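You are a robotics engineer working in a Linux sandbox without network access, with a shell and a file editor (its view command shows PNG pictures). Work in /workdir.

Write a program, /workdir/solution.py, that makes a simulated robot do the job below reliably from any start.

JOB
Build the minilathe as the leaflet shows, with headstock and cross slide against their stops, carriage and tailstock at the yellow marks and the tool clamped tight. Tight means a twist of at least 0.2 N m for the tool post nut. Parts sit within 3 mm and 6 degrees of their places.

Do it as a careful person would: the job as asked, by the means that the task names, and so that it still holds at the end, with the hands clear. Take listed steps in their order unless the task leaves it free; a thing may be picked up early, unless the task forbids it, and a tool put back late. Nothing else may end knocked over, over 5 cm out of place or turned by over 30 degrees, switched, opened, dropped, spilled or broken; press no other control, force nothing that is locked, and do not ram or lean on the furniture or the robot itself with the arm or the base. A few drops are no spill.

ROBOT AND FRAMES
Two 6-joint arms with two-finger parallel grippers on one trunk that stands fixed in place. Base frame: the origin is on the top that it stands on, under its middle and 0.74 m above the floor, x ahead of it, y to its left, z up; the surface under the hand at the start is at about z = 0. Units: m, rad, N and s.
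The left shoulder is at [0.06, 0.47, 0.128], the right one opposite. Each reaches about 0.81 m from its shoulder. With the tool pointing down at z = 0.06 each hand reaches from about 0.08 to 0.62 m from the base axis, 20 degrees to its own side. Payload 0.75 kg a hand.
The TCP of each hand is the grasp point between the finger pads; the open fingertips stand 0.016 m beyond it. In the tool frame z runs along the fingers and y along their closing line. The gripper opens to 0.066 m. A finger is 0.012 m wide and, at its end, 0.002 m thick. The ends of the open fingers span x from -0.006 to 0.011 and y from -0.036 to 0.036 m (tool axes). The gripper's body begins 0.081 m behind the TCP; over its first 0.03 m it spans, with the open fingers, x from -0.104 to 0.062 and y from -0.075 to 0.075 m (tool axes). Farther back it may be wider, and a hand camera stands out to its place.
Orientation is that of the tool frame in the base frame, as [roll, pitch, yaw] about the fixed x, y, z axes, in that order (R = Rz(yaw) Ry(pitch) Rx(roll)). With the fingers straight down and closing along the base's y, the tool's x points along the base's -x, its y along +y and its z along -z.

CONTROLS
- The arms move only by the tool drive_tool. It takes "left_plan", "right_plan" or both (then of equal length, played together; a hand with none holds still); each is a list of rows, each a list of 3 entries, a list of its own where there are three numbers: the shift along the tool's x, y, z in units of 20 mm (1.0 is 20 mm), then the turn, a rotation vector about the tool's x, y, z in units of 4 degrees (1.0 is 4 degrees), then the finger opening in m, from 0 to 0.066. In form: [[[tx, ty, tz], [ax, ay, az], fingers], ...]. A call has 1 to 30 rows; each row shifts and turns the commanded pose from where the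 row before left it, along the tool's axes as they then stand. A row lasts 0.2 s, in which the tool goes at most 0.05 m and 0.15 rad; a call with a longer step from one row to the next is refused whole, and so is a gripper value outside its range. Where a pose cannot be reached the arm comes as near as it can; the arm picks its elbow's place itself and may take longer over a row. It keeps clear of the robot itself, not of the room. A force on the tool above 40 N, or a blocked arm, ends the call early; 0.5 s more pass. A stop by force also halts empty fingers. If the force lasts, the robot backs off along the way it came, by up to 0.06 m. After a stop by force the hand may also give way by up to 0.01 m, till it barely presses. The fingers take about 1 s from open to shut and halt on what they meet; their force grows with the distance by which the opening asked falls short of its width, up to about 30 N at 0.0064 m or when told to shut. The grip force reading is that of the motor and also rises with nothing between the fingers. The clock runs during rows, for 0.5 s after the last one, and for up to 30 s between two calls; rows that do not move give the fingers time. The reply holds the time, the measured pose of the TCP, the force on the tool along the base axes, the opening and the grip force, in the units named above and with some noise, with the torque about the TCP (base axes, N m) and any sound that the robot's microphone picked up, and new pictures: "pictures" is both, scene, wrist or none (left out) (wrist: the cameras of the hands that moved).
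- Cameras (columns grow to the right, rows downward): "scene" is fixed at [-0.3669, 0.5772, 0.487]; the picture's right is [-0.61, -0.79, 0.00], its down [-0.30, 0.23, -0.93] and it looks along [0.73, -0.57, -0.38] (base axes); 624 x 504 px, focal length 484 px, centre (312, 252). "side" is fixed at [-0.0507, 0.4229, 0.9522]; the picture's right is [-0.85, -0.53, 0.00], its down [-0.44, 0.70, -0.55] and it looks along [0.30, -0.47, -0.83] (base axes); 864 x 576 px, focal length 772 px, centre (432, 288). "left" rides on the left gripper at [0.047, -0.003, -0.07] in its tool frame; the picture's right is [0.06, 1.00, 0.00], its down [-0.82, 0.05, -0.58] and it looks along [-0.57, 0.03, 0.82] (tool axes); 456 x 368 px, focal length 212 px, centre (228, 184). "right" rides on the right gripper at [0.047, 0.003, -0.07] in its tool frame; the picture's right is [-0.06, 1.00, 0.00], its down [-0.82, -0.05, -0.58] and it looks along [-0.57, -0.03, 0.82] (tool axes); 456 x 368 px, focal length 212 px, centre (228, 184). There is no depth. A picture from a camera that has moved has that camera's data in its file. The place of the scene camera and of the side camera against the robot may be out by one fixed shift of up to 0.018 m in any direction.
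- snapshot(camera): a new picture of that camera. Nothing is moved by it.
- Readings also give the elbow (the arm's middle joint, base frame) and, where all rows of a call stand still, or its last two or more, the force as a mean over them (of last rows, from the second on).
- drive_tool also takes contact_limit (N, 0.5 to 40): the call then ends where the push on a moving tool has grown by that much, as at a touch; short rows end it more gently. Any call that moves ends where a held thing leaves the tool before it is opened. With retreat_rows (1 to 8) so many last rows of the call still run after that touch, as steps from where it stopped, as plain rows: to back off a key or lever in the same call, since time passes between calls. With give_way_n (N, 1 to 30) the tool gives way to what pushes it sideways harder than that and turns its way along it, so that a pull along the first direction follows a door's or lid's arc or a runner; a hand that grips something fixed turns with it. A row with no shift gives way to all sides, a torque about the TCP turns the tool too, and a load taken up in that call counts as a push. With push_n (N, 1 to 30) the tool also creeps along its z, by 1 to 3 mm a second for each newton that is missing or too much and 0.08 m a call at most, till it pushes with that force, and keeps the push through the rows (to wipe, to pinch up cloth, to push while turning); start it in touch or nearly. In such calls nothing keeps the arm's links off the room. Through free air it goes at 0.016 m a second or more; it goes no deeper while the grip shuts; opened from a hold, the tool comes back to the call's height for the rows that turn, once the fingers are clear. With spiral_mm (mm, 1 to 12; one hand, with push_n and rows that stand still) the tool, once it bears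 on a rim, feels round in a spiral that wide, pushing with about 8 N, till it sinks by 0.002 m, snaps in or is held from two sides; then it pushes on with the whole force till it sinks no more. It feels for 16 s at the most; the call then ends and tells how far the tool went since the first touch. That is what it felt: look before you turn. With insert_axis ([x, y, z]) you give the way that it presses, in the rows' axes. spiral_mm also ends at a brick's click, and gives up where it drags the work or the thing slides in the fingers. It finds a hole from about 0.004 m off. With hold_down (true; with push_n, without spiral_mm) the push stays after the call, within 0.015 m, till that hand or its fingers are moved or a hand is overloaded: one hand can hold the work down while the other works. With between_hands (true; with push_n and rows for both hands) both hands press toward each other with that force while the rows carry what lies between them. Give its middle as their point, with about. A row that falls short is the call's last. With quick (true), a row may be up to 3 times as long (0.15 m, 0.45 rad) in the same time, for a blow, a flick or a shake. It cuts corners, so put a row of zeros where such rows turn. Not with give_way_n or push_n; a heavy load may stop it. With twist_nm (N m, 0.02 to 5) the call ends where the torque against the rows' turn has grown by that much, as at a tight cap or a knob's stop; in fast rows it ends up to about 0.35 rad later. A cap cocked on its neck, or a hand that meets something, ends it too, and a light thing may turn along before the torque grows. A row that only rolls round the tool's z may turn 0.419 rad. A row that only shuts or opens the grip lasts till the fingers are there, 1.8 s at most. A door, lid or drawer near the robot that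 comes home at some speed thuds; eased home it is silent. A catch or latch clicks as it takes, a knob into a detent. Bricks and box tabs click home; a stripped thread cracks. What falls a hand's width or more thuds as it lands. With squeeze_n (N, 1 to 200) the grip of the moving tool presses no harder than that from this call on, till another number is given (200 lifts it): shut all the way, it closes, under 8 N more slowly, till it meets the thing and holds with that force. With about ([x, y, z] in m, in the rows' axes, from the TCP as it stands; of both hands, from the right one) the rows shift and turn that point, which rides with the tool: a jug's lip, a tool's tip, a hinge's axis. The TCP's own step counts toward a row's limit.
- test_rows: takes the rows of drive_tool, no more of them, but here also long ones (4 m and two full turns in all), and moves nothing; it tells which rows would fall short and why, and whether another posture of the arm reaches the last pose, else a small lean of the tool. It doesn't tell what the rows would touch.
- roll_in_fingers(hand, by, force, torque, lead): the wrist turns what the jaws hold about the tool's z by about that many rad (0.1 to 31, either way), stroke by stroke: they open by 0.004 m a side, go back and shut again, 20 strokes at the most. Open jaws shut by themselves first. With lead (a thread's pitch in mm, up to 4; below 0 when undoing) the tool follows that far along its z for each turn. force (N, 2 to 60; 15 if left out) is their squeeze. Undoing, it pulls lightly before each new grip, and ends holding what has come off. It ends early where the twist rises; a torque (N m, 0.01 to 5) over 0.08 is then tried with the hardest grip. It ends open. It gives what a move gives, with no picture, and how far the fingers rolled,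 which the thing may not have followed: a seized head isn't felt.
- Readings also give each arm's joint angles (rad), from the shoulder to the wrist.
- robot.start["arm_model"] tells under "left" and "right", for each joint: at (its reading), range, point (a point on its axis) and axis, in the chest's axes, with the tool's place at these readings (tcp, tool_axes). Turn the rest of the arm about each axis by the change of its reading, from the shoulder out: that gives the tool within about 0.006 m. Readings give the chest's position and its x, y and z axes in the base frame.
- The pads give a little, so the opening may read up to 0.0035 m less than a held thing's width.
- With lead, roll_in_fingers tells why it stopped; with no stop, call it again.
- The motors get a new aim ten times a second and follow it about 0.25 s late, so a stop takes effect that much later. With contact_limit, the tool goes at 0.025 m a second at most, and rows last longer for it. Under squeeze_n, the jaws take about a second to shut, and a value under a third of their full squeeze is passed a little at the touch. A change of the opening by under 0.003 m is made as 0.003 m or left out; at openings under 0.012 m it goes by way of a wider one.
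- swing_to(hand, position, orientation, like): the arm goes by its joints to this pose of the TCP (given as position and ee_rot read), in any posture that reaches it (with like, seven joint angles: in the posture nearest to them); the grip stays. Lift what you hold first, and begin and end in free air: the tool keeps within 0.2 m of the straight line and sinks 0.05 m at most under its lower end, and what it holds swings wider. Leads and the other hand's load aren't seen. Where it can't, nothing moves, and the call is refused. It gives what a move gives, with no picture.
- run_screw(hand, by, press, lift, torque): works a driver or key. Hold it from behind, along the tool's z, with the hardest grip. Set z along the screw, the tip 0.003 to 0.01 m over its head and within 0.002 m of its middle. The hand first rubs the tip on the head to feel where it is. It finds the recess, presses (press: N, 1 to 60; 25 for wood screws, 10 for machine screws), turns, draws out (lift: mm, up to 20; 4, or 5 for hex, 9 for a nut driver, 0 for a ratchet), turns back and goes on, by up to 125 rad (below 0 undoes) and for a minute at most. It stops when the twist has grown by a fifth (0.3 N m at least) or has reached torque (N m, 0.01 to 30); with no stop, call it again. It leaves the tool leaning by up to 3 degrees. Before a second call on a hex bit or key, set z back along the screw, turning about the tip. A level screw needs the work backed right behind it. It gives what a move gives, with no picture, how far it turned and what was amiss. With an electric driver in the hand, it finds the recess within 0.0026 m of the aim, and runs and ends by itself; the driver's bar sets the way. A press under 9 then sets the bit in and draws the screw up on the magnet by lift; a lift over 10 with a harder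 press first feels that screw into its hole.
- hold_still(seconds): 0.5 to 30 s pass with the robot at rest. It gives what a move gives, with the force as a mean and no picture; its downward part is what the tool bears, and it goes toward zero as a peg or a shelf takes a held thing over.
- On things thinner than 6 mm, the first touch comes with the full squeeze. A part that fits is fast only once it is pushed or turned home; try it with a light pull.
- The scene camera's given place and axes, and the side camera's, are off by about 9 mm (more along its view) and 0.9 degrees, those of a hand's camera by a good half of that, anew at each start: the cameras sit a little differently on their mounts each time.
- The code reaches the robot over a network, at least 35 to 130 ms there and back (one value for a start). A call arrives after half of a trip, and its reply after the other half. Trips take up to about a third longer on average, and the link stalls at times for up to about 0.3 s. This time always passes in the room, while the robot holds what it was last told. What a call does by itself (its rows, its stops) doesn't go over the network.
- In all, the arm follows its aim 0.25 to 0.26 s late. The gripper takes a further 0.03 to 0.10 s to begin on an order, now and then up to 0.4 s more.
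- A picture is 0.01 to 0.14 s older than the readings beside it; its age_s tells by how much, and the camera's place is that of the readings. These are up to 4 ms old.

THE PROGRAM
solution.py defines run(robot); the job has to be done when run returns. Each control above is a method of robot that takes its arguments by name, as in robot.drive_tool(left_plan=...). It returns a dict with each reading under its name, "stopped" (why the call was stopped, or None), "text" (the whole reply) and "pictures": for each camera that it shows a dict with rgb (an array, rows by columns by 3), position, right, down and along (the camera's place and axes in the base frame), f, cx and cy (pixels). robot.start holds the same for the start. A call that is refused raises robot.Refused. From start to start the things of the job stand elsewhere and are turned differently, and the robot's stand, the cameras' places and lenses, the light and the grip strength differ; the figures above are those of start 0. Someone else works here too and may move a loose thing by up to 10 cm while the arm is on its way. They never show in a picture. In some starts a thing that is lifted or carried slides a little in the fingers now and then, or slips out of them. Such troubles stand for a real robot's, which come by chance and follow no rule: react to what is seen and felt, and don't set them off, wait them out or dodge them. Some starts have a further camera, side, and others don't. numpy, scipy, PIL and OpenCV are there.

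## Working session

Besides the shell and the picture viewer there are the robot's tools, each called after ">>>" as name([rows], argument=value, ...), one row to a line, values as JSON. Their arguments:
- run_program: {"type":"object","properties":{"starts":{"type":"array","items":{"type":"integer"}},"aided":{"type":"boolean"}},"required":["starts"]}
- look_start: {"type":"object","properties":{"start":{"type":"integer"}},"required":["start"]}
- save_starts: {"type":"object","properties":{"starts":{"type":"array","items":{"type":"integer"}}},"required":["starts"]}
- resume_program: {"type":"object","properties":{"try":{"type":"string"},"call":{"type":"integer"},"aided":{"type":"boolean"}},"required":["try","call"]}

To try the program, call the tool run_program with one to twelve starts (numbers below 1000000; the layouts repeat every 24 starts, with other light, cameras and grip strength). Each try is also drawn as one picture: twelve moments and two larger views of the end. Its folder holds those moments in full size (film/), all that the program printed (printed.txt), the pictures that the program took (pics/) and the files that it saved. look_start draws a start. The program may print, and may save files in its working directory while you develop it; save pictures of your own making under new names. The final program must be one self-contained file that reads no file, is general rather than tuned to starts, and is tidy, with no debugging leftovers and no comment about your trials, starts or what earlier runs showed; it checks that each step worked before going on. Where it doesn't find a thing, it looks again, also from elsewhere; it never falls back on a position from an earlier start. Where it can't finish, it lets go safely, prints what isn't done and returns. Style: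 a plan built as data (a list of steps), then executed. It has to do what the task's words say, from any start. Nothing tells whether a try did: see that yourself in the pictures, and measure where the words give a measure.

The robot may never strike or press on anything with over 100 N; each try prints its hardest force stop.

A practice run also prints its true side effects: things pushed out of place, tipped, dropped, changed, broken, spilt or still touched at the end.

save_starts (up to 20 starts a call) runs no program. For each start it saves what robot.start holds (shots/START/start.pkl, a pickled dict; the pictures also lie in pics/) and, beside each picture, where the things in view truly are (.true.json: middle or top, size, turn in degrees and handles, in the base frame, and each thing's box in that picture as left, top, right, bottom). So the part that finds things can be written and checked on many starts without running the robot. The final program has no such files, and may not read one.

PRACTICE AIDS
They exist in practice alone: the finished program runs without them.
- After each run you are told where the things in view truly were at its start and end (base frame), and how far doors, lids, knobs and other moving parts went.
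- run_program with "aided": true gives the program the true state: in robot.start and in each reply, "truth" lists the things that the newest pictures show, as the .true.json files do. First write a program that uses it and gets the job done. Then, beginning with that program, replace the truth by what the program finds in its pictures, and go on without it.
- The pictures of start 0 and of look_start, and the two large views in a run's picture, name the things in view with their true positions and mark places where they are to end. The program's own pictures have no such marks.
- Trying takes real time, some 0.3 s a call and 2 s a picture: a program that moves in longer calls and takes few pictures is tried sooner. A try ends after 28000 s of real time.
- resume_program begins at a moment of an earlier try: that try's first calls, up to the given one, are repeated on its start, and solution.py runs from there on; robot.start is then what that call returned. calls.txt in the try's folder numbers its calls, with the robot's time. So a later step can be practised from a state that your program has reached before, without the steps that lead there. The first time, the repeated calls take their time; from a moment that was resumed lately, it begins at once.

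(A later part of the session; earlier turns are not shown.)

```bash
cd /workdir && cat src/c_vis.py src/d_arm.py
```

```text
from src.a_geo import *  # dev


# ---------------------------------------------------------------- fitting shapes to pictures

class Picture:
    """A camera picture with the best estimate T of the camera's pose."""

    def __init__(self, data):
        self.rgb = np.ascontiguousarray(data["rgb"], np.uint8)
        self.f, self.centre = data["f"], np.array([data["cx"], data["cy"]]) - 0.5
        axes = np.linalg.svd(np.c_[data["right"], data["down"], data["along"]])
        self.T = pose(np.array(data["position"]) * 1000, axes[0] @ axes[2])
        self.usable = np.zeros(self.rgb.shape[:2], np.uint8)
        self.usable[3:-3, 3:-3] = 1

    def project(self, points):
        """Pixels and depths of points."""
        local = (points - self.T[:3, 3]) @ self.T[:3, :3]
        return local[..., :2] / np.maximum(local[..., 2:], 1) * self.f + self.centre, local[..., 2]

    def rays(self, pixels):
        flat = (pixels - self.centre) / self.f
        return unit(flat @ self.T[:3, :2].T + self.T[:3, 2])

    def shows(self, pixels):
        height, width = self.usable.shape
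        column, row = np.clip(np.rint(pixels), 0, (width - 1, height - 1)).astype(int).T
        return self.usable[row, column].T > 0

    def may_show(self, thing):
        x, y, depth = (thing.middle - self.T[:3, 3]) @ self.T[:3, :3]
        half = self.centre / self.f
        return bool(np.all(np.abs([x, y]) - half * depth < thing.shape.radius * np.hypot(1, half)))


@dataclass(eq=False)
class Thing:
    """A shape with its pose in the frame of whatever carries it."""
    name: str
    shape: Shape
    local: np.ndarray
    carrier: "Thing" = None
    rough: bool = False

    @property
    def T(self):
        return self.carrier.T @ self.local if self.carrier else self.local

    @property
    def middle(self):
        return apply(self.T, self.shape.centre)


def clearance(things, points, table=True):
    """How far points are from the nearest of the things, or the table; negative inside."""
    least = points[:, 2] if table else np.full(len(points), np.inf)
    for thing in things:
        least = np.minimum(least, thing.shape.distance(apply(inv(thing.T), points)))
    return least


def cast(things, eye, rays):
    """Range, normal and material of what unit rays meet first: one of the things, or the table."""
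    down = rays[:, 2] < -0.05
    reach = np.where(down, -eye[2] / np.minimum(rays[:, 2], -0.05), 1e4)
    normal, material = np.tile(Z, (len(rays), 1)), np.where(down, MATERIAL["table"], MATERIAL["unknown"])
    for thing in things:
        T = thing.T
        R, to_centre = T[:3, :3], apply(T, thing.shape.centre) - eye
        near = np.flatnonzero(to_centre @ to_centre - (rays @ to_centre) ** 2 < thing.shape.radius ** 2)
        if near.size:
            r, n, m = thing.shape.cast((eye - T[:3, 3]) @ R, rays[near] @ R)
            hit = r < reach[near]
            reach[near[hit]], normal[near[hit]], material[near[hit]] = r[hit], n[hit] @ R.T, m[hit]
    return reach, normal, material


def colour_steps():
    """For each pair of materials, the direction in which the colour changes; zero where it may go either way."""
    colours = np.array([colour for colour, *_ in MATERIALS.values()], np.float32)
    step = colours[None] - colours[:, None]
    sure = norm(step) > 60
    for a, b in product(("metal", "unknown"), MATERIALS):
        if a == "unknown" or b not in ("black", "hole", "finger", "red", "blue"):
            sure[MATERIAL[a], MATERIAL[b]] = sure[MATERIAL[b], MATERIAL[a]] = False
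    return unit(step) * sure[..., None]


COLOUR_STEPS = colour_steps()


class Edges:
    """The edges that a thing should show in a picture, and how edge-like the picture is across each of them."""

    STEP = 0.5

    def __init__(self, picture, thing, scene, search, spacing=3.0):
        self.picture, self.thing = picture, thing
        shape, eye = thing.shape, picture.T[:3, 3]
        facing = (shape.normals @ apply(inv(thing.T), eye) > shape.offsets)[shape.sides]
        index = np.flatnonzero(np.where(shape.outline_only, facing[:, 0] ^ facing[:, 1], facing.any(1)))
        points = apply(thing.T, shape.marks[index])
        pixels, depth = picture.project(points)
        along = picture.project(points + shape.pieces[index] @ thing.T[:3, :3].T)[0] - pixels
        length = norm(along) * ((depth > 20) & picture.shows(pixels))
        keep = np.diff(np.floor(np.cumsum(length) / spacing), prepend=0) > 0
        index, points, pixels, along = index[keep], points[keep], pixels[keep], unit(along[keep])
        across = along[:, ::-1] * (-1, 1)

        rays = picture.rays(np.concatenate([pixels, pixels - 0.7 * across, pixels + 0.7 * across]))
        reach, normal, material = (np.stack(np.split(a, 3)) for a in cast(scene, eye, rays))
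        hits = np.stack(np.split(rays, 3)) * reach[..., None]
        flush = ((normal[1] * normal[2]).sum(1) > 0.85) & (np.abs(((hits[1] - hits[2]) * normal[1]).sum(1)) < 0.6)
        keep = (reach[0] > norm(points - eye) - 0.7) & ~(flush & (material[1] == material[2]))
        keep &= picture.shows(pixels + 2 * across) & picture.shows(pixels - 2 * across)
        self.index, self.pixels, self.across = index[keep], pixels[keep], across[keep]
        self.step = COLOUR_STEPS[material[1], material[2]][keep]
        self.trust = np.where(self.step.any(1), 1.0, np.where((material[1] == material[2])[keep], 0.4, 0.7))
        self.offsets = np.arange(-search, search + 0.1, self.STEP)
        self.strength = self.scan(along[keep]) if keep.any() else np.zeros((0, len(self.offsets)))

    def __len__(self):
        return len(self.index)

    def scan(self, along):
        """Between 0 and 1 at each offset across each edge: how much it looks like the expected edge."""
        offsets = np.arange(-3, len(self.offsets) + 3) * self.STEP + self.offsets[0]
        grid = self.pixels[:, None] + offsets[:, None] * self.across[:, None]
        colour = sum(cv2.remap(self.picture.rgb, (grid + side * along[:, None]).astype(np.float32), None,
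                               cv2.INTER_LINEAR, borderMode=cv2.BORDER_REPLICATE) / np.float32(3) for side in (-1.3, 0, 1.3))
        change = (colour[:, 4:] + colour[:, 3:-1] - colour[:, 1:-3] - colour[:, :-4]) / 2
        size = np.where(self.step.any(1)[:, None], np.einsum("nkc,nc->nk", change, self.step), norm(change))
        before, here, after = size[:, :-2], size[:, 1:-1], size[:, 2:]
        peak = (here > before) & (here >= after) & (here > 0) & self.picture.shows(grid[:, 3:-3])
        self.places = self.offsets + self.STEP * np.clip((after - before) / np.maximum(4 * here - 2 * before - 2 * after, 1e-6), -0.5, 0.5)
        contrast = here / (8 + 0.1 * colour[:, 3:-3].mean(2))
        return peak * contrast ** 2 / (1 + contrast ** 2)

    def now(self):
        """For the present poses: the points, their offsets across the edges, and the offsets' gradients."""
        picture = self.picture
        points = apply(self.thing.T, self.thing.shape.marks[self.index])
        pixels, depth = picture.project(points)
        slope = np.c_[self.across * picture.f, -((pixels - picture.centre) * self.across).sum(1)] / np.maximum(depth, 10)[:, None]
        return points, ((pixels - self.pixels) * self.across).sum(1), slope @ picture.T[:3, :3].T

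    def match(self, offsets, width):
        """How far the likeliest edge lies from each offset, and how sure it is."""
        away = self.places - offsets[:, None]
        chance = self.strength * np.exp(-0.5 * (away / width) ** 2)
        total = chance.sum(1)
        return (chance * away).sum(1) / (total + 1e-9), self.trust * total / (total + 0.25)

    def equations(self, width):
        """Points on the edges, the gradients of their offsets, how far these are off, and their weights."""
        points, offsets, slopes = self.now()
        away, weights = self.match(offsets, width)
        return points, slopes, away, weights / (0.3 + width) ** 2 / np.hypot(1, weights.sum() / 50)

    def support(self):
        """The share of the edges that the picture bears out at the present poses."""
        return self.match(self.now()[1], 0.7)[1].sum() / 0.8 / max(self.trust.sum(), 1e-9)


def gradients(T, points, slopes):
    """How offsets with these slopes at these points change as a frame shifts and turns along its own axes."""
    return np.c_[slopes @ T[:3, :3], np.cross(points - T[:3, 3], slopes) @ T[:3, :3]]


def stepped(T, step):
    """T shifted and turned along its own axes."""
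    return T @ pose(step[..., :3], rot(step[..., 3:]))


def fit(thing, pictures, others, widths, spread=six(6, 12)):
    """Moves a loose thing onto its edges in several pictures. Returns the edges."""
    start, total = thing.local, np.zeros(6)
    for width in widths:
        found = [Edges(p, thing, others + [thing], np.ceil(2.5 * width + 1)) for p in pictures]
        found = [edges for edges in found if len(edges) > 3]
        for _ in range(2):
            H, b = np.diag(spread ** -2.0), -total / spread ** 2
            for edges in found:
                points, slopes, away, weights = edges.equations(width)
                J = gradients(thing.T, points, slopes)
                H, b = H + J.T * weights @ J, b + J.T @ (weights * away)
            total += np.linalg.solve(H, b)
            thing.local = stepped(start, total)
    return found
from src.a_geo import *  # dev


# ---------------------------------------------------------------- one arm

UPPER_ARM, FOREARM, WRIST_TO_TCP = np.array([59.55, 0, 300]), 300.0, 200.0
# The part of each joint's range that is used: elbow up, and clear of the stretched elbow and wrist.
JOINT_LOW = np.array([-75, -75, 24, -135, 8, -173]) * DEG
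JOINT_HIGH = np.array([75, 68, 165, 135, 124, 173]) * DEG
FLANGE = turn(Y, 90)[:3, :3]
OPEN = 66.0
FINGERTIP = np.array([3.0, 0, 16])
# How far an aim has to lead each joint to overcome its friction, and how far each joint gives per N mm.
DEAD_BAND = np.array([0.11, 0.58, 0.36, 0.08, 0.13, 0.09]) * DEG
SAG = np.array([0, 0.135, 0.18, 0.7, 0.5, 0]) * DEG
GIVE = DEG / np.array([1800, 4500, 4300, 440, 700, 200])
# Spread of an arm's errors: joint zeros, camera mount, place and lean of the foot, flex under its own weight, and a
# rest in each joint that changes with the posture.
POSTURE_SPREAD = np.array([0.05, 0.05, 0.05, 0.1, 0.1, 0.1]) * DEG
CALIBRATION_SPREAD = np.r_[np.array([1, 0.4, 0.4, 2.5, 2.5, 2.5]) * DEG, six((0.4, 0.3, 0.7), 0.4), six((4, 4, 1.5), 0.3)[:5],
                           np.full(3, 0.15 * DEG), POSTURE_SPREAD]


class Arm:
    """Kinematics, calibration and present state of one arm. Joint angles are as the right arm counts them."""

    def __init__(self, name, start):
        self.name = name
        self.side = side = 1 if name == "left" else -1
        self.shoulder = (np.array(start["arm_model"][name]["point"][1]) + start["chest position"]) * 1000
        self.signs = np.array([-side, 1, 1, -side, 1, -side])
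        along = unit(np.array([-0.573, 0.034 * side, 0.819]))
        right = unit(np.cross([-0.817, 0.049 * side, -0.574], along))
        self.mount = pose((47.3, -2.8 * side, -70), np.c_[right, np.cross(along, right), along])
        self.calibration = np.zeros(len(CALIBRATION_SPREAD))
        self.read(start)
        self.aim, self.trim, self.anchored, self.fingers = self.q, np.zeros(6), False, OPEN
        self.parked = self.station(0, 300, 0, 0, 480)

    def frames(self, q):
        """Tool pose as the motors tell it, with a point on each joint's axis and the axes."""
        R = rot(q[..., None] * np.array([Z, Y, Y, X, Y, X]) - np.outer(np.arange(6) == 2, Y * np.pi / 2))
        for joint in range(1, 6):
            R[..., joint, :, :] = R[..., joint - 1, :, :] @ R[..., joint, :, :]
        elbow = self.shoulder + R[..., 1, :, :] @ UPPER_ARM
        wrist = elbow + R[..., 2, :, 0] * FOREARM
        points = np.stack(np.broadcast_arrays(self.shoulder, self.shoulder, elbow, wrist, wrist, wrist), -2)
        axes = transposed(R)[..., np.arange(6), (2, 1, 1, 0, 1, 0), :]
        return pose(wrist + WRIST_TO_TCP * R[..., 5, :, 0], R[..., 5, :, :] @ FLANGE), points, axes

    def jacobian(self, q, about=(0, 0, 0)):
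        """How a point given in the tool's frame shifts, and the tool turns, with each joint."""
        T, points, axes = self.frames(q)
        return transposed(np.concatenate([np.cross(axes, apply(T, about)[..., None, :] - points), axes], -1))

    def weight_torque(self, q):
        """Torque of the arm's own weight on each joint, N m."""
        T, points, axes = self.frames(q)
        shoulder, elbow, wrist = np.moveaxis(points[..., 1:4, :], -2, 0)
        centres = np.stack([0.3 * shoulder + 0.7 * elbow, (elbow + wrist) / 2, apply(T, (-10, 0, -110))], -2)
        levers = (centres[..., None, :, :] - points[..., None, :]) / 1000
        torques = 7.7 * (levers[..., 0] * axes[..., 1:2] - levers[..., 1] * axes[..., :1])
        return (torques * (np.arange(6)[:, None] <= (1, 2, 5))).sum(-1)

    def errors(self, q, calibration):
        """What has to be added to the joint readings, and the pose that takes the told foot to the true one."""
        c, zero = calibration, 0 * calibration[..., :1]
        flex = np.concatenate([zero, zero, c[..., 17:20], zero], -1) * self.weight_torque(q)
        foot = nudge(pose(self.shoulder), np.concatenate([c[..., 12:17], zero], -1)) @ pose(-self.shoulder)
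        return c[..., :6] + c[..., 20:] + flex, foot

    def tool(self, q=None, calibration=None):
        """True pose of the tool."""
        q = self.q if q is None else q
        offsets, foot = self.errors(q, self.calibration if calibration is None else calibration)
        return foot @ self.frames(q + offsets)[0]

    def eye(self, calibration=None):
        """True pose of the hand camera in the tool's frame."""
        error = (self.calibration if calibration is None else calibration)[..., 6:12]
        return nudge(pose(FINGERTIP), error) @ pose(-FINGERTIP) @ self.mount

    def camera(self, q=None, calibration=None):
        return self.tool(q, calibration) @ self.eye(calibration)

    @property
    def T(self):
        """What the hand holds is placed against its camera."""
        return self.camera()

    def solve(self, T, exact=True):
        """Joint readings at which the tool is truly at T; not a number where the arm can't get there."""
        T = inv(self.errors(self.q, self.calibration)[1]) @ T
        x, y, z = np.moveaxis(T[..., :3, 3] - WRIST_TO_TCP * T[..., :3, 2] - self.shoulder, -1, 0)
        out, upper, kink = np.hypot(x, y), norm(UPPER_ARM), np.arctan2(UPPER_ARM[0], UPPER_ARM[2])
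        reach, waist = np.clip(np.hypot(out, z), 20, upper + FOREARM - 0.1), np.arctan2(y, x)
        shoulder = np.arctan2(out, z) - kink - np.arccos((upper ** 2 + reach ** 2 - FOREARM ** 2) / (2 * upper * reach))
        elbow = np.pi + kink - np.arccos((upper ** 2 + FOREARM ** 2 - reach ** 2) / (2 * upper * FOREARM))
        forearm = rot(Z * waist[..., None]) @ rot(Y * (shoulder + elbow - np.pi / 2)[..., None])
        M = transposed(forearm) @ T[..., :3, :3] @ FLANGE.T
        q = np.stack([waist, shoulder, elbow, np.arctan2(M[..., 1, 0], -M[..., 2, 0]),
                      np.arccos(np.clip(M[..., 0, 0], -1, 1)), np.arctan2(M[..., 0, 1], M[..., 0, 2])], -1)
        q = q - self.errors(q if exact else self.q, self.calibration)[0]
        return np.where(((q > JOINT_LOW) & (q < JOINT_HIGH)).all(-1)[..., None], q, np.nan)

    def station(self, waist, reach, roll, tilt=15, height=415):
        """A posture with the wrist at a reach and height, turned toward the other arm by the waist, and the tool down."""
        return self.solve(shift(*self.shoulder[:2]) @ turn(Z, -self.side * waist) @ shift(reach, 0, height) @ turn(Z, roll)
                          @ turn(Y, 180 + tilt) @ shift(0, 0, WRIST_TO_TCP))

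    def read(self, reply):
        """Takes the readings of a reply; the fine position reading sharpens the coarse joint angles."""
        name = self.name
        q = np.array(reply[name + "_joint angles"])[[0, 1, 3, 4, 5, 6]] * self.signs
        told = pose(np.array(reply[name + "_position"]) * 1000, Rotation.from_euler("xyz", reply[name + "_ee_rot"]).as_matrix())
        weights = 1 / six(0.07, 0.06)
        J = self.jacobian(q) * weights[:, None]
        self.q = q + np.linalg.solve(J.T @ J + np.eye(6) / 0.0006 ** 2, J.T @ (gap(self.frames(q)[0], told) * weights))
        self.width = reply[name + "_gripper_width"] * 1000

    def aims(self, postures, push=(0, 0, 0), about=(0, 0, 0)):
        """The aims that take the joints through postures against their friction, pushing with a point of the tool."""
        change = np.diff(postures, axis=0, prepend=[self.q])
        lead = np.sign(change) * (np.abs(change) > 0.02 * DEG)
        give = np.asarray(push) @ self.jacobian(postures, about)[:, :3] * GIVE
        return postures - SAG * self.weight_torque(postures) - self.trim + DEAD_BAND * lead + give, lead[-1]

    def rows(self, aims):
        """Rows that lead the commanded pose through joint aims, and the aim that each row ends at."""
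        path = [self.aim]
        for aim in aims:
            count = excess = 1
            while excess >= 1:
                count = int(np.ceil(count * excess))
                part = np.linspace(path[-1], aim, count + 1)
                poses = self.frames(part)[0]
                steps = gap(poses[:-1], poses[1:])
                excess = max(norm(steps[:, :3]).max() / 42, norm(steps[:, 3:]).max() / 0.14)
            path += list(part[1:])
        poses = self.frames(np.array(path))[0]
        steps = inv(poses[:-1]) @ poses[1:]
        return [[(s[:3, 3] / 20).tolist(), (rotvec(s) / (4 * DEG)).tolist(), self.fingers / 1000] for s in steps], path[1:]
```

```bash
cd /workdir && cat src/e_calib.py src/g_world.py src/j_rig.py
```

```text
from src.b_parts import *  # dev
from src.c_vis import *  # dev
from src.d_arm import *  # dev


# ---------------------------------------------------------------- calibration

class HandPicture(Picture):
    """A picture of a hand's camera, with the arm's readings at that moment."""

    def __init__(self, arm, data):
        super().__init__(data)
        self.arm, self.q, self.width = arm, arm.q, arm.width
        self.T = arm.camera()

    @cached_property
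    def sway(self):
        """How the camera shifts and turns along its own axes with each of the arm's errors."""
        steps = np.diag(CALIBRATION_SPREAD * 1e-3)
        changes = inv(self.arm.camera(self.q)) @ self.arm.camera(self.q, self.arm.calibration + steps)
        return gap(np.eye(4), changes).T / np.diag(steps)

    def mask_fingers(self, margin=3):
        camera, self.T = self.T, self.arm.eye()
        self.usable[3:-3, 3:-3] = 1
        for solid in fingers(self.width):
            hull = cv2.convexHull(np.clip(self.project(solid.corners)[0], -3000, 3000).astype(np.int32))
            cv2.fillConvexPoly(self.usable, hull, 0)
            cv2.polylines(self.usable, [hull], True, 0, 2 * margin + 1)
        self.T = camera


def find_mount(arm, pictures):
    """Places a camera on its hand by the outline of the fingers, which stays dark in all its pictures."""
    view = copy(pictures[-1])
    view.rgb = np.percentile([p.rgb for p in pictures], 75, axis=0).astype(np.uint8)
    hand = Thing("hand", Shape(*fingers(view.width)), arm.tool(view.q))
    for width in (10, 10, 7, 5, 3, 2, 1, 1):
        view.T = arm.camera(view.q)
        edges = Edges(view, hand, [hand], 3 * width)
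        _, offsets, slopes = edges.now()
        away, weight = edges.match(offsets, width)
        J, weight = -slopes @ hand.T[:3, :3], weight * edges.step.any(1)
        arm.mount = moved(arm.mount, np.linalg.solve(J.T * weight @ J + 0.1 * np.eye(3), J.T @ (weight * away)))


def table_colour(pictures):
    """The commonest tint in the pictures, which is the table's."""
    pixels = np.concatenate([p.rgb[p.usable > 0][::7] for p in pictures]) + 1.0
    tints = np.log(pixels[:, ::2] / pixels[:, 1:2])
    tint = np.median(tints, 0)
    for _ in range(5):
        near = norm(tints - tint) < 0.06
        tint = tints[near].mean(0)
    return np.median(pixels[near], 0).astype(np.float32)


def feature_matches(pictures):
    """Pairs of picture numbers and pairs of camera rays that seem to show the same spot."""
    sift, matcher = cv2.SIFT_create(600, contrastThreshold=0.015), cv2.BFMatcher()
    features = []
    for picture in pictures:
        grey = np.sqrt(picture.rgb.mean(2) / 255)
        keys, looks = sift.detectAndCompute((255 * grey).astype(np.uint8), picture.usable)
        if len(keys) > 1:
            flat = (np.array([key.pt for key in keys]) - 0.25 - picture.centre) / picture.f
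            features.append((pictures.index(picture), unit(np.c_[flat, np.ones(len(keys))]), np.sqrt(looks)))
    pairs, rays = [], []
    for (i, rays_i, looks_i), (j, rays_j, looks_j) in combinations(features, 2):
        for best, second in matcher.knnMatch(looks_i, looks_j, 2):
            if best.distance < 0.78 * second.distance:
                pairs.append((i, j))
                rays.append((rays_i[best.queryIdx], rays_j[best.trainIdx]))
    return np.array(pairs), np.array(rays)


def calibrate(arms, pictures):
    """Finds the arms' errors that make the rays of matching features meet. Returns their covariance."""
    for arm in arms:
        own = [p for p in pictures if p.arm is arm]
        find_mount(arm, own)
        for picture in own:
            picture.mask_fingers()
        arm.white = table_colour(own)
    pairs, rays = feature_matches(pictures)
    spread = np.tile(np.r_[CALIBRATION_SPREAD[:-6], np.zeros(6)], len(arms))

    def meet(scaled):
        """By what angle the rays miss each other, how far along them they come nearest, and where."""
        calibrations = dict(zip(arms, np.split(scaled * spread, len(arms), -1)))
        cameras = np.stack([p.arm.camera(p.q, calibrations[p.arm]) for p in pictures], -3)[..., pairs, :, :]
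        a, b = np.moveaxis(np.einsum("...ij,...j", cameras[..., :3, :3], rays), -2, 0)
        start = cameras[..., 0, :3, 3]
        base = cameras[..., 1, :3, 3] - start
        normal, off_a, off_b = np.cross(a, b), np.cross(base, a), np.cross(base, b)
        miss = (normal * base).sum(-1) / np.hypot(norm(off_a), norm(off_b))
        ranges = np.stack([(off * normal).sum(-1) for off in (off_b, off_a)], -1) / ((normal ** 2).sum(-1)[..., None] + 1e-9)
        return miss, ranges, start + a * ranges[..., :1]

    scaled = np.zeros(len(spread))
    miss, ranges, spots = meet(scaled)
    keep = (np.abs(miss) < 7 * DEG) & (ranges > 130).all(1) & (ranges < 1200).all(1) & (spots[:, 2] > -120)
    pairs, rays = pairs[keep], rays[keep]
    for width in np.geomspace(2, 0.08, 10) * DEG:
        miss = meet(scaled + np.r_[[0 * spread], 1e-3 * np.eye(len(spread))])[0]
        J, miss = (miss[1:] - miss[0]).T / 1e-3, miss[0]
        step = 0 * scaled
        for _ in range(4):
            weight = 0.3 / width ** 2 / (1 + ((miss + J @ step) / (2 * width)) ** 2) ** 2
            H = J.T * weight @ J
            step = -np.linalg.solve(H + np.eye(len(spread)), J.T @ (weight * miss) + scaled)
        scaled = scaled + step
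    for arm, calibration in zip(arms, np.split(scaled * spread, len(arms))):
        arm.calibration = calibration
    for picture in pictures:
        picture.T = picture.arm.camera(picture.q)
    return np.linalg.inv(H / 9 + np.eye(len(spread))) * np.outer(spread, spread)
from src.f_find import *  # dev


# ---------------------------------------------------------------- what is where

class World:
    """The known things and the arms' errors, all kept up to date from pictures by one Kalman filter."""

    def __init__(self, arms, covariance):
        size = len(CALIBRATION_SPREAD)
        self.slots = {arm: slice(n * size, (n + 1) * size) for n, arm in enumerate(arms)}
        self.postures = {arm: arm.q + np.pi for arm in arms}
        self.covariance, self.things = covariance, []

    def put(self, thing, T, spread, carrier=None, frame=None):
        """Starts afresh on a thing, at a pose that is known to within a spread."""
        if thing not in self.slots:
            self.slots[thing] = slice(len(self.covariance), len(self.covariance) + 6)
            self.covariance = np.pad(self.covariance, (0, 6))
        if thing not in self.things:
            self.things.append(thing)
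        self.covariance[self.slots[thing]] = self.covariance[:, self.slots[thing]] = 0
        thing.carrier, thing.local = carrier, inv(carrier.T) @ T if carrier else T
        self.loosen(thing, spread, frame)

    def loosen(self, thing, spread, frame=None):
        """Allows for a thing's having moved, by a spread along its own axes or those of a frame."""
        M = np.eye(4) if frame is None else inv(thing.T) @ frame
        R = M[:3, :3]
        steps = np.block([[R, np.tensordot(M[:3, 3], CROSS, 1) @ R], [0 * R, R]]) * spread
        self.covariance[self.slots[thing], self.slots[thing]] += steps @ steps.T

    def change_posture(self, arm, q):
        """The part of an arm's errors that goes with its posture fades as it moves."""
        kept = np.exp(-0.02 - norm(q - self.postures[arm]) / (40 * DEG))
        slot = slice(self.slots[arm].stop - 6, self.slots[arm].stop)
        self.postures[arm], arm.calibration = q, np.r_[arm.calibration[:-6], kept * arm.calibration[-6:]]
        self.covariance[slot] *= kept
        self.covariance[:, slot] *= kept
        self.covariance[slot, slot] += (1 - kept ** 2) * np.diag(POSTURE_SPREAD ** 2)

    def jacobian(self, picture, thing, points, slopes):
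        """How offsets across a thing's edges change with the filter's state."""
        J = np.zeros((len(points), len(self.covariance)))
        while isinstance(thing, Thing):
            J[:, self.slots[thing]] = gradients(thing.T, points, slopes)
            thing = thing.carrier
        if thing is not picture.arm:
            J[:, self.slots[picture.arm]] = -gradients(picture.T, points, slopes) @ picture.sway
        return J

    def see(self, picture, things):
        """Corrects the state by some things' edges in a picture. Returns how well it bears out each one that it shows."""
        arm = picture.arm
        self.change_posture(arm, picture.q)
        scene = [t for t in self.things if picture.may_show(t)]
        things = [t for t in things if t in scene]
        before, calibration = {t: t.local for t in self.things}, arm.calibration

        def move(step):
            arm.calibration = calibration + step[self.slots[arm]]
            picture.T = arm.camera(picture.q)
            for thing, local in before.items():
                thing.local = stepped(local, step[self.slots[thing]])

        def doubt(edges):
            points, _, slopes = edges.now()
            J = self.jacobian(picture, edges.thing, points, slopes)
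            return np.clip(np.sqrt((J @ self.covariance * J).sum(1).mean()), 1.3, 6)

        def settle(found, widths, step):
            for share in (0, 0, 0.3, 0.6, 1, 1):
                H, b = 0 * self.covariance, 0 * step
                for edges, width in zip(found, widths):
                    points, slopes, away, weights = edges.equations(width ** (1 - share) * 0.7 ** share)
                    J = self.jacobian(picture, edges.thing, points, slopes)
                    H, b = H + J.T * weights @ J, b + J.T @ (weights * away)
                covariance = np.linalg.solve(np.eye(len(H)) + self.covariance @ H, self.covariance)
                step = covariance @ (b + H @ step)
                move(step)
            return step, covariance

        zero, support = np.zeros(len(self.covariance)), {}
        move(zero)
        first = [e for e in (Edges(picture, t, scene, 14) for t in things) if e.trust.sum() > 8]
        while True:
            step, covariance = settle(first, [doubt(e) for e in first], zero)
            found = [Edges(picture, e.thing, scene, 4) if np.abs(e.now()[1]).max() > 2.5 else e for e in first]
            if found != first:
                step, covariance = settle([e for e in found if len(e)], np.ones(len(found)), step)
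            support.update((e.thing, e.support()) for e in found)
            if all(support[e.thing] > LEAST_SUPPORT for e in first):
                self.covariance = (covariance + covariance.T) / 2
                return support
            first = [e for e in first if support[e.thing] > LEAST_SUPPORT]
            move(zero)


LEAST_SUPPORT = 0.3
from src.i_steps import *  # dev
import pickle, time  # dev
np.set_printoptions(precision=2, suppress=True, linewidth=190)  # dev


# ---------------------------------------------------------------- moving and looking

class Trouble(Exception):
    """Something didn't go as expected; the step is taken up again from how things then stand."""


# The stations of the survey: turns of the waist, and for each in turn the reaches and rolls of the hand.
SURVEY = {"right": (2, 24, 46, 68), "left": (26, 47, 68)}
SWEEPS = ((310, 165), (310, 0), (460, 80), (460, -90)), ((460, -165), (460, 0), (310, -80), (310, 90))
# Where on the table each large thing is looked for: ranges of x and y, and the greatest turn.
FIXTURES = {"leaflet": ((440, 640), (-240, 100), 12), "bed": ((60, 500), (-400, 140), 180),
            "left tray": ((180, 460), (60, 300), 24), "right tray": ((180, 460), (-560, -300), 24),
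            "back tray": ((360, 560), (-340, -20), 24)}
SCENERY = ("room", "leaflet", "robot")
LYING, LEVEL = six(1.5, 3), six((2, 2, 0), (0, 0, 1))


class Rig:
    """The robot in its world: moves the arms, takes pictures and finds things."""

    def __init__(self, robot):
        self.robot, self.world = robot, None
        self.arms = [Arm(name, robot.start) for name in SURVEY]
        self.support = {}
        self.log, self.time, self.calls, self.tag = [], 0, 0, ""  # dev

    def note(self, *words):  # dev
        print(f"{self.time:6.0f} c{self.calls} p{len(self.log)}", *words, flush=True)  # dev

    def held(self, arm):
        return next((thing for thing in self.world.things if thing.carrier is arm), None)

    def obstacles(self, *but):
        return [thing for thing in self.world.things if thing not in but and not isinstance(thing.carrier, Arm)]

    def drive(self, arm, postures, look=True, learn=0.6, **push):
        """Takes an arm through postures, a row or more to each. Returns the picture at the end, if asked to look."""
        aims, lead = arm.aims(np.array(postures), **push)
        rows, aims = arm.rows(np.r_[aims, aims[-1:]])
        for first in range(0, len(rows), 30):
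            last = min(first + 30, len(rows))
            options = {"pictures": "wrist"} if look and last == len(rows) else {}
            reply = self.robot.drive_tool(**{arm.name + "_plan": rows[first:last]}, **options)
            self.time, self.calls = reply["time"], self.calls + 1  # dev
            arm.read(reply)
            arm.aim = aims[last - 1]
            if reply["stopped"] or "out of reach" in reply["text"]:
                self.note("STOP", reply["stopped"], reply["text"][-400:])  # dev
                arm.aim, arm.anchored = arm.q, False
                raise Trouble(f"the {arm.name} arm stopped short")
        self.last = dict(goal=postures[-1], lead=lead, trim=arm.trim, aim=arm.aim, learn=learn, push=push, force=reply[arm.name + "_force"], truth=reply.get("truth"))  # dev
        if "sound" in reply["text"] or "heard" in reply["text"]: self.note("SOUND", reply["text"][-200:])  # dev
        arm.trim = np.clip(arm.trim + learn * (arm.q - postures[-1]) * np.abs(lead), -1.5 * DEG, 1.5 * DEG)
        if look:
            return self.see(HandPicture(arm, reply["pictures"][arm.name]))

    def see(self, picture):
        if self.world:
            picture.mask_fingers()
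            self.support = self.world.see(picture, [thing for thing in self.world.things if thing.name not in SCENERY and not thing.rough])
        self.log.append(dict(self.last, tag=self.tag, call=self.calls, time=self.time, arm=picture.arm.name, q=picture.q, width=picture.width, T=picture.T, tool=picture.arm.tool(), calibration=picture.arm.calibration, mount=picture.arm.mount, f=picture.f, jpg=cv2.imencode(".jpg", picture.rgb, [cv2.IMWRITE_JPEG_QUALITY, 96, cv2.IMWRITE_JPEG_SAMPLING_FACTOR, cv2.IMWRITE_JPEG_SAMPLING_FACTOR_444])[1], things=[(t.name, t.T, getattr(t.carrier, "name", None), self.support.get(t)) for t in self.world.things] if self.world else []))  # dev
        return picture

    def anchor(self, arm):
        """Makes the robot's own aim for an arm the one that is kept here."""
        T = arm.frames(arm.aim)[0]
        try:
            reply = self.robot.swing_to(hand=arm.name, position=(T[:3, 3] / 1000).tolist(),
                                        orientation=Rotation.from_matrix(T[:3, :3]).as_euler("xyz").tolist())
        except self.robot.Refused:
            self.note("anchor refused")  # dev
            return
        self.calls += 1  # dev
        arm.read(reply)
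        arm.anchored = True

    def go(self, arm, goal, look=True):
        """Moves an arm round the things to a posture, slowly where it comes near them; the other arm waits aside."""
        if not np.isfinite(goal).all():
            raise Trouble(f"the {arm.name} arm can't reach")
        for other in self.arms:
            if other is not arm and norm(other.q - other.parked) > 8 * DEG and goal is not arm.parked:
                self.go(other, other.parked, look=False)
        found = route(arm, goal, self.obstacles(), self.held(arm))
        if not found:
            raise Trouble(f"the {arm.name} arm has no free way")
        postures, gaps = np.r_[[arm.q], found[0]], found[1]
        rows = np.r_[0, np.cumsum(duration(arm, postures[:-1], postures[1:]) / np.clip(gaps / AMPLE, 0.3, 0.95))]
        times = np.r_[np.arange(0.5, rows[-1] - 0.8), max(rows[-1] - 0.3, 0), rows[-1]]
        postures = np.transpose([np.interp(times, rows, joint) for joint in postures.T])
        picture = self.drive(arm, postures, look and arm.anchored, learn=0.3)
        if not arm.anchored:
            self.anchor(arm)
            picture = self.drive(arm, [goal], look)
        return picture

    def shift_to(self, arm, T, look=True, **options):
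        """Moves the tool straight to a nearby pose."""
        start = arm.tool()
        change = gap(start, T)
        count = int(max(norm(change[:3]) / 9, norm(change[3:]) / (3 * DEG))) + 1
        postures = arm.solve(nudge(start, np.outer(np.arange(1, count + 1) / count, change)))
        if not np.isfinite(postures).all():
            raise Trouble(f"the {arm.name} arm can't reach")
        return self.drive(arm, postures, look, **options)

    def set_fingers(self, arm, opening):
        arm.fingers = min(opening, OPEN)
        reply = self.robot.drive_tool(**{arm.name + "_plan": [[[0, 0, 0], [0, 0, 0], arm.fingers / 1000]]})
        self.time, self.calls = reply["time"], self.calls + 1  # dev
        arm.read(reply)

    def survey(self, arms, aside=0):
        """Pictures of the whole table from well above it."""
        pictures = []
        for arm in arms:
            for n, waist in enumerate(SURVEY[arm.name]):
                for reach, roll in SWEEPS[(n + bool(aside)) % 2]:
                    goal = arm.station(waist + aside, reach, roll)
                    pictures.append(self.go(arm, goal) if self.world else self.drive(arm, [goal]))
            self.go(arm, arm.parked, look=False) if self.world else self.drive(arm, [arm.parked], look=False)
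        return pictures

    def explore(self):
        """Calibrates the arms and finds the room, the trays, the bed and the parts."""
        for arm in self.arms:
            self.anchor(arm)
            self.drive(arm, [arm.parked], look=False)
        pictures = self.survey(self.arms)
        self.world = world = World(self.arms, calibrate(self.arms, pictures))
        for shape, T in [(TRUNK, shift())] + [(ARM_FOOT, shift(*arm.shoulder[:2])) for arm in self.arms]:
            world.put(Thing("robot", shape, T), T, six(0, 0))
        search, missing = Search(pictures, world.things), [step.part for step in PLAN]
        for name, ranges in FIXTURES.items():
            thing = find_fixture(search, name, *ranges).thing
            world.put(thing, thing.T, LEVEL * (name not in SCENERY))
            search.explain(thing)
            for part, cradle in CRADLES.get(name, ()):
                T = thing.T @ cradle
                find = search.polish(part, T, search.views_of(apply(T, SHAPES[part].centre), 8))
                if find.support > FAIR_SUPPORT:
                    world.put(find.thing, find.thing.T, LYING)
                    missing.remove(part)
        self.room = find_room(search)
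        world.put(self.room, self.room.T, six(0, 0))
        del search
        for picture in pictures:
            world.see(picture, [thing for thing in world.things if thing.name not in SCENERY])
        for picture in pictures:
            world.change_posture(picture.arm, picture.q + np.pi)
            picture.T = picture.arm.camera(picture.q)
        self.note("missing", missing)  # dev
        self.find(missing, pictures)

    def views(self, spot, distance, count):
        """Pictures of a spot from several sides."""
        pictures = []
        for arm in sorted(self.arms, key=lambda arm: norm(arm.shoulder - spot)):
            arm.fingers = OPEN
            while len(pictures) < count:
                goal = viewpoint(arm, spot, distance, self.obstacles(), [p.T[:3, 3] for p in pictures])
                if goal is None:
                    break
                pictures.append(self.go(arm, goal))
        return pictures

    def find(self, names, pictures, around=None):
        """Looks for parts in some pictures, then closely at each place where one seems to lie. Returns those found."""
        corner = self.room.T[:2, 3]
        low, high = np.array([-20, corner[1]]), corner + (0, 965)
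        if around is not None:
            low, high = np.maximum(low, around[:2] - 170), np.minimum(high, around[:2] + 170)
        search = Search(pictures, self.obstacles())
        places = find_parts(search, names, search.spots(low, high, 12 + 2 * len(names)))
        self.note("rough", [[(f.thing.name, round(f.evidence), round(f.support, 2)) for f in finds] for finds in places])  # dev
        places = [finds for finds in places if any(find in finds for find in share_out(places, names))]
        rough = sorted((max(finds).thing for finds in places), key=lambda thing: (thing.middle[1] < 0, thing.middle[1]))
        backing = {thing: [pictures[n] for n in search.views_of(thing.middle, 3)] for thing in rough}
        del search
        for thing in rough:
            thing.rough = True
            self.world.put(thing, thing.T, six(0, 0))
        places = []
        for thing in rough:
            self.tag = "inspect " + thing.name  # dev
            close = self.views(thing.middle, 25 + thing.shape.radius, 3)
            search = Search(close + backing[thing], self.obstacles(thing))
            finds = rivals(search, thing, names, list(range(len(search.pictures))))
            if max(finds).support < CLEAR_SUPPORT:
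                finds += identify(search, thing.middle, sorted(set(names)))
            places.append([find for find in finds if find.support > FAIR_SUPPORT])
            self.note("close", thing.name, thing.middle, len(close), [(f.thing.name, round(f.evidence), round(f.support, 2), f.thing.T[2, :3].round(2)) for f in finds])  # dev
        self.world.things = [thing for thing in self.world.things if thing not in rough]
        found = [find.thing for find in share_out(places, names)]
        for thing in found:
            self.world.put(thing, thing.T, LYING)
        return found
```

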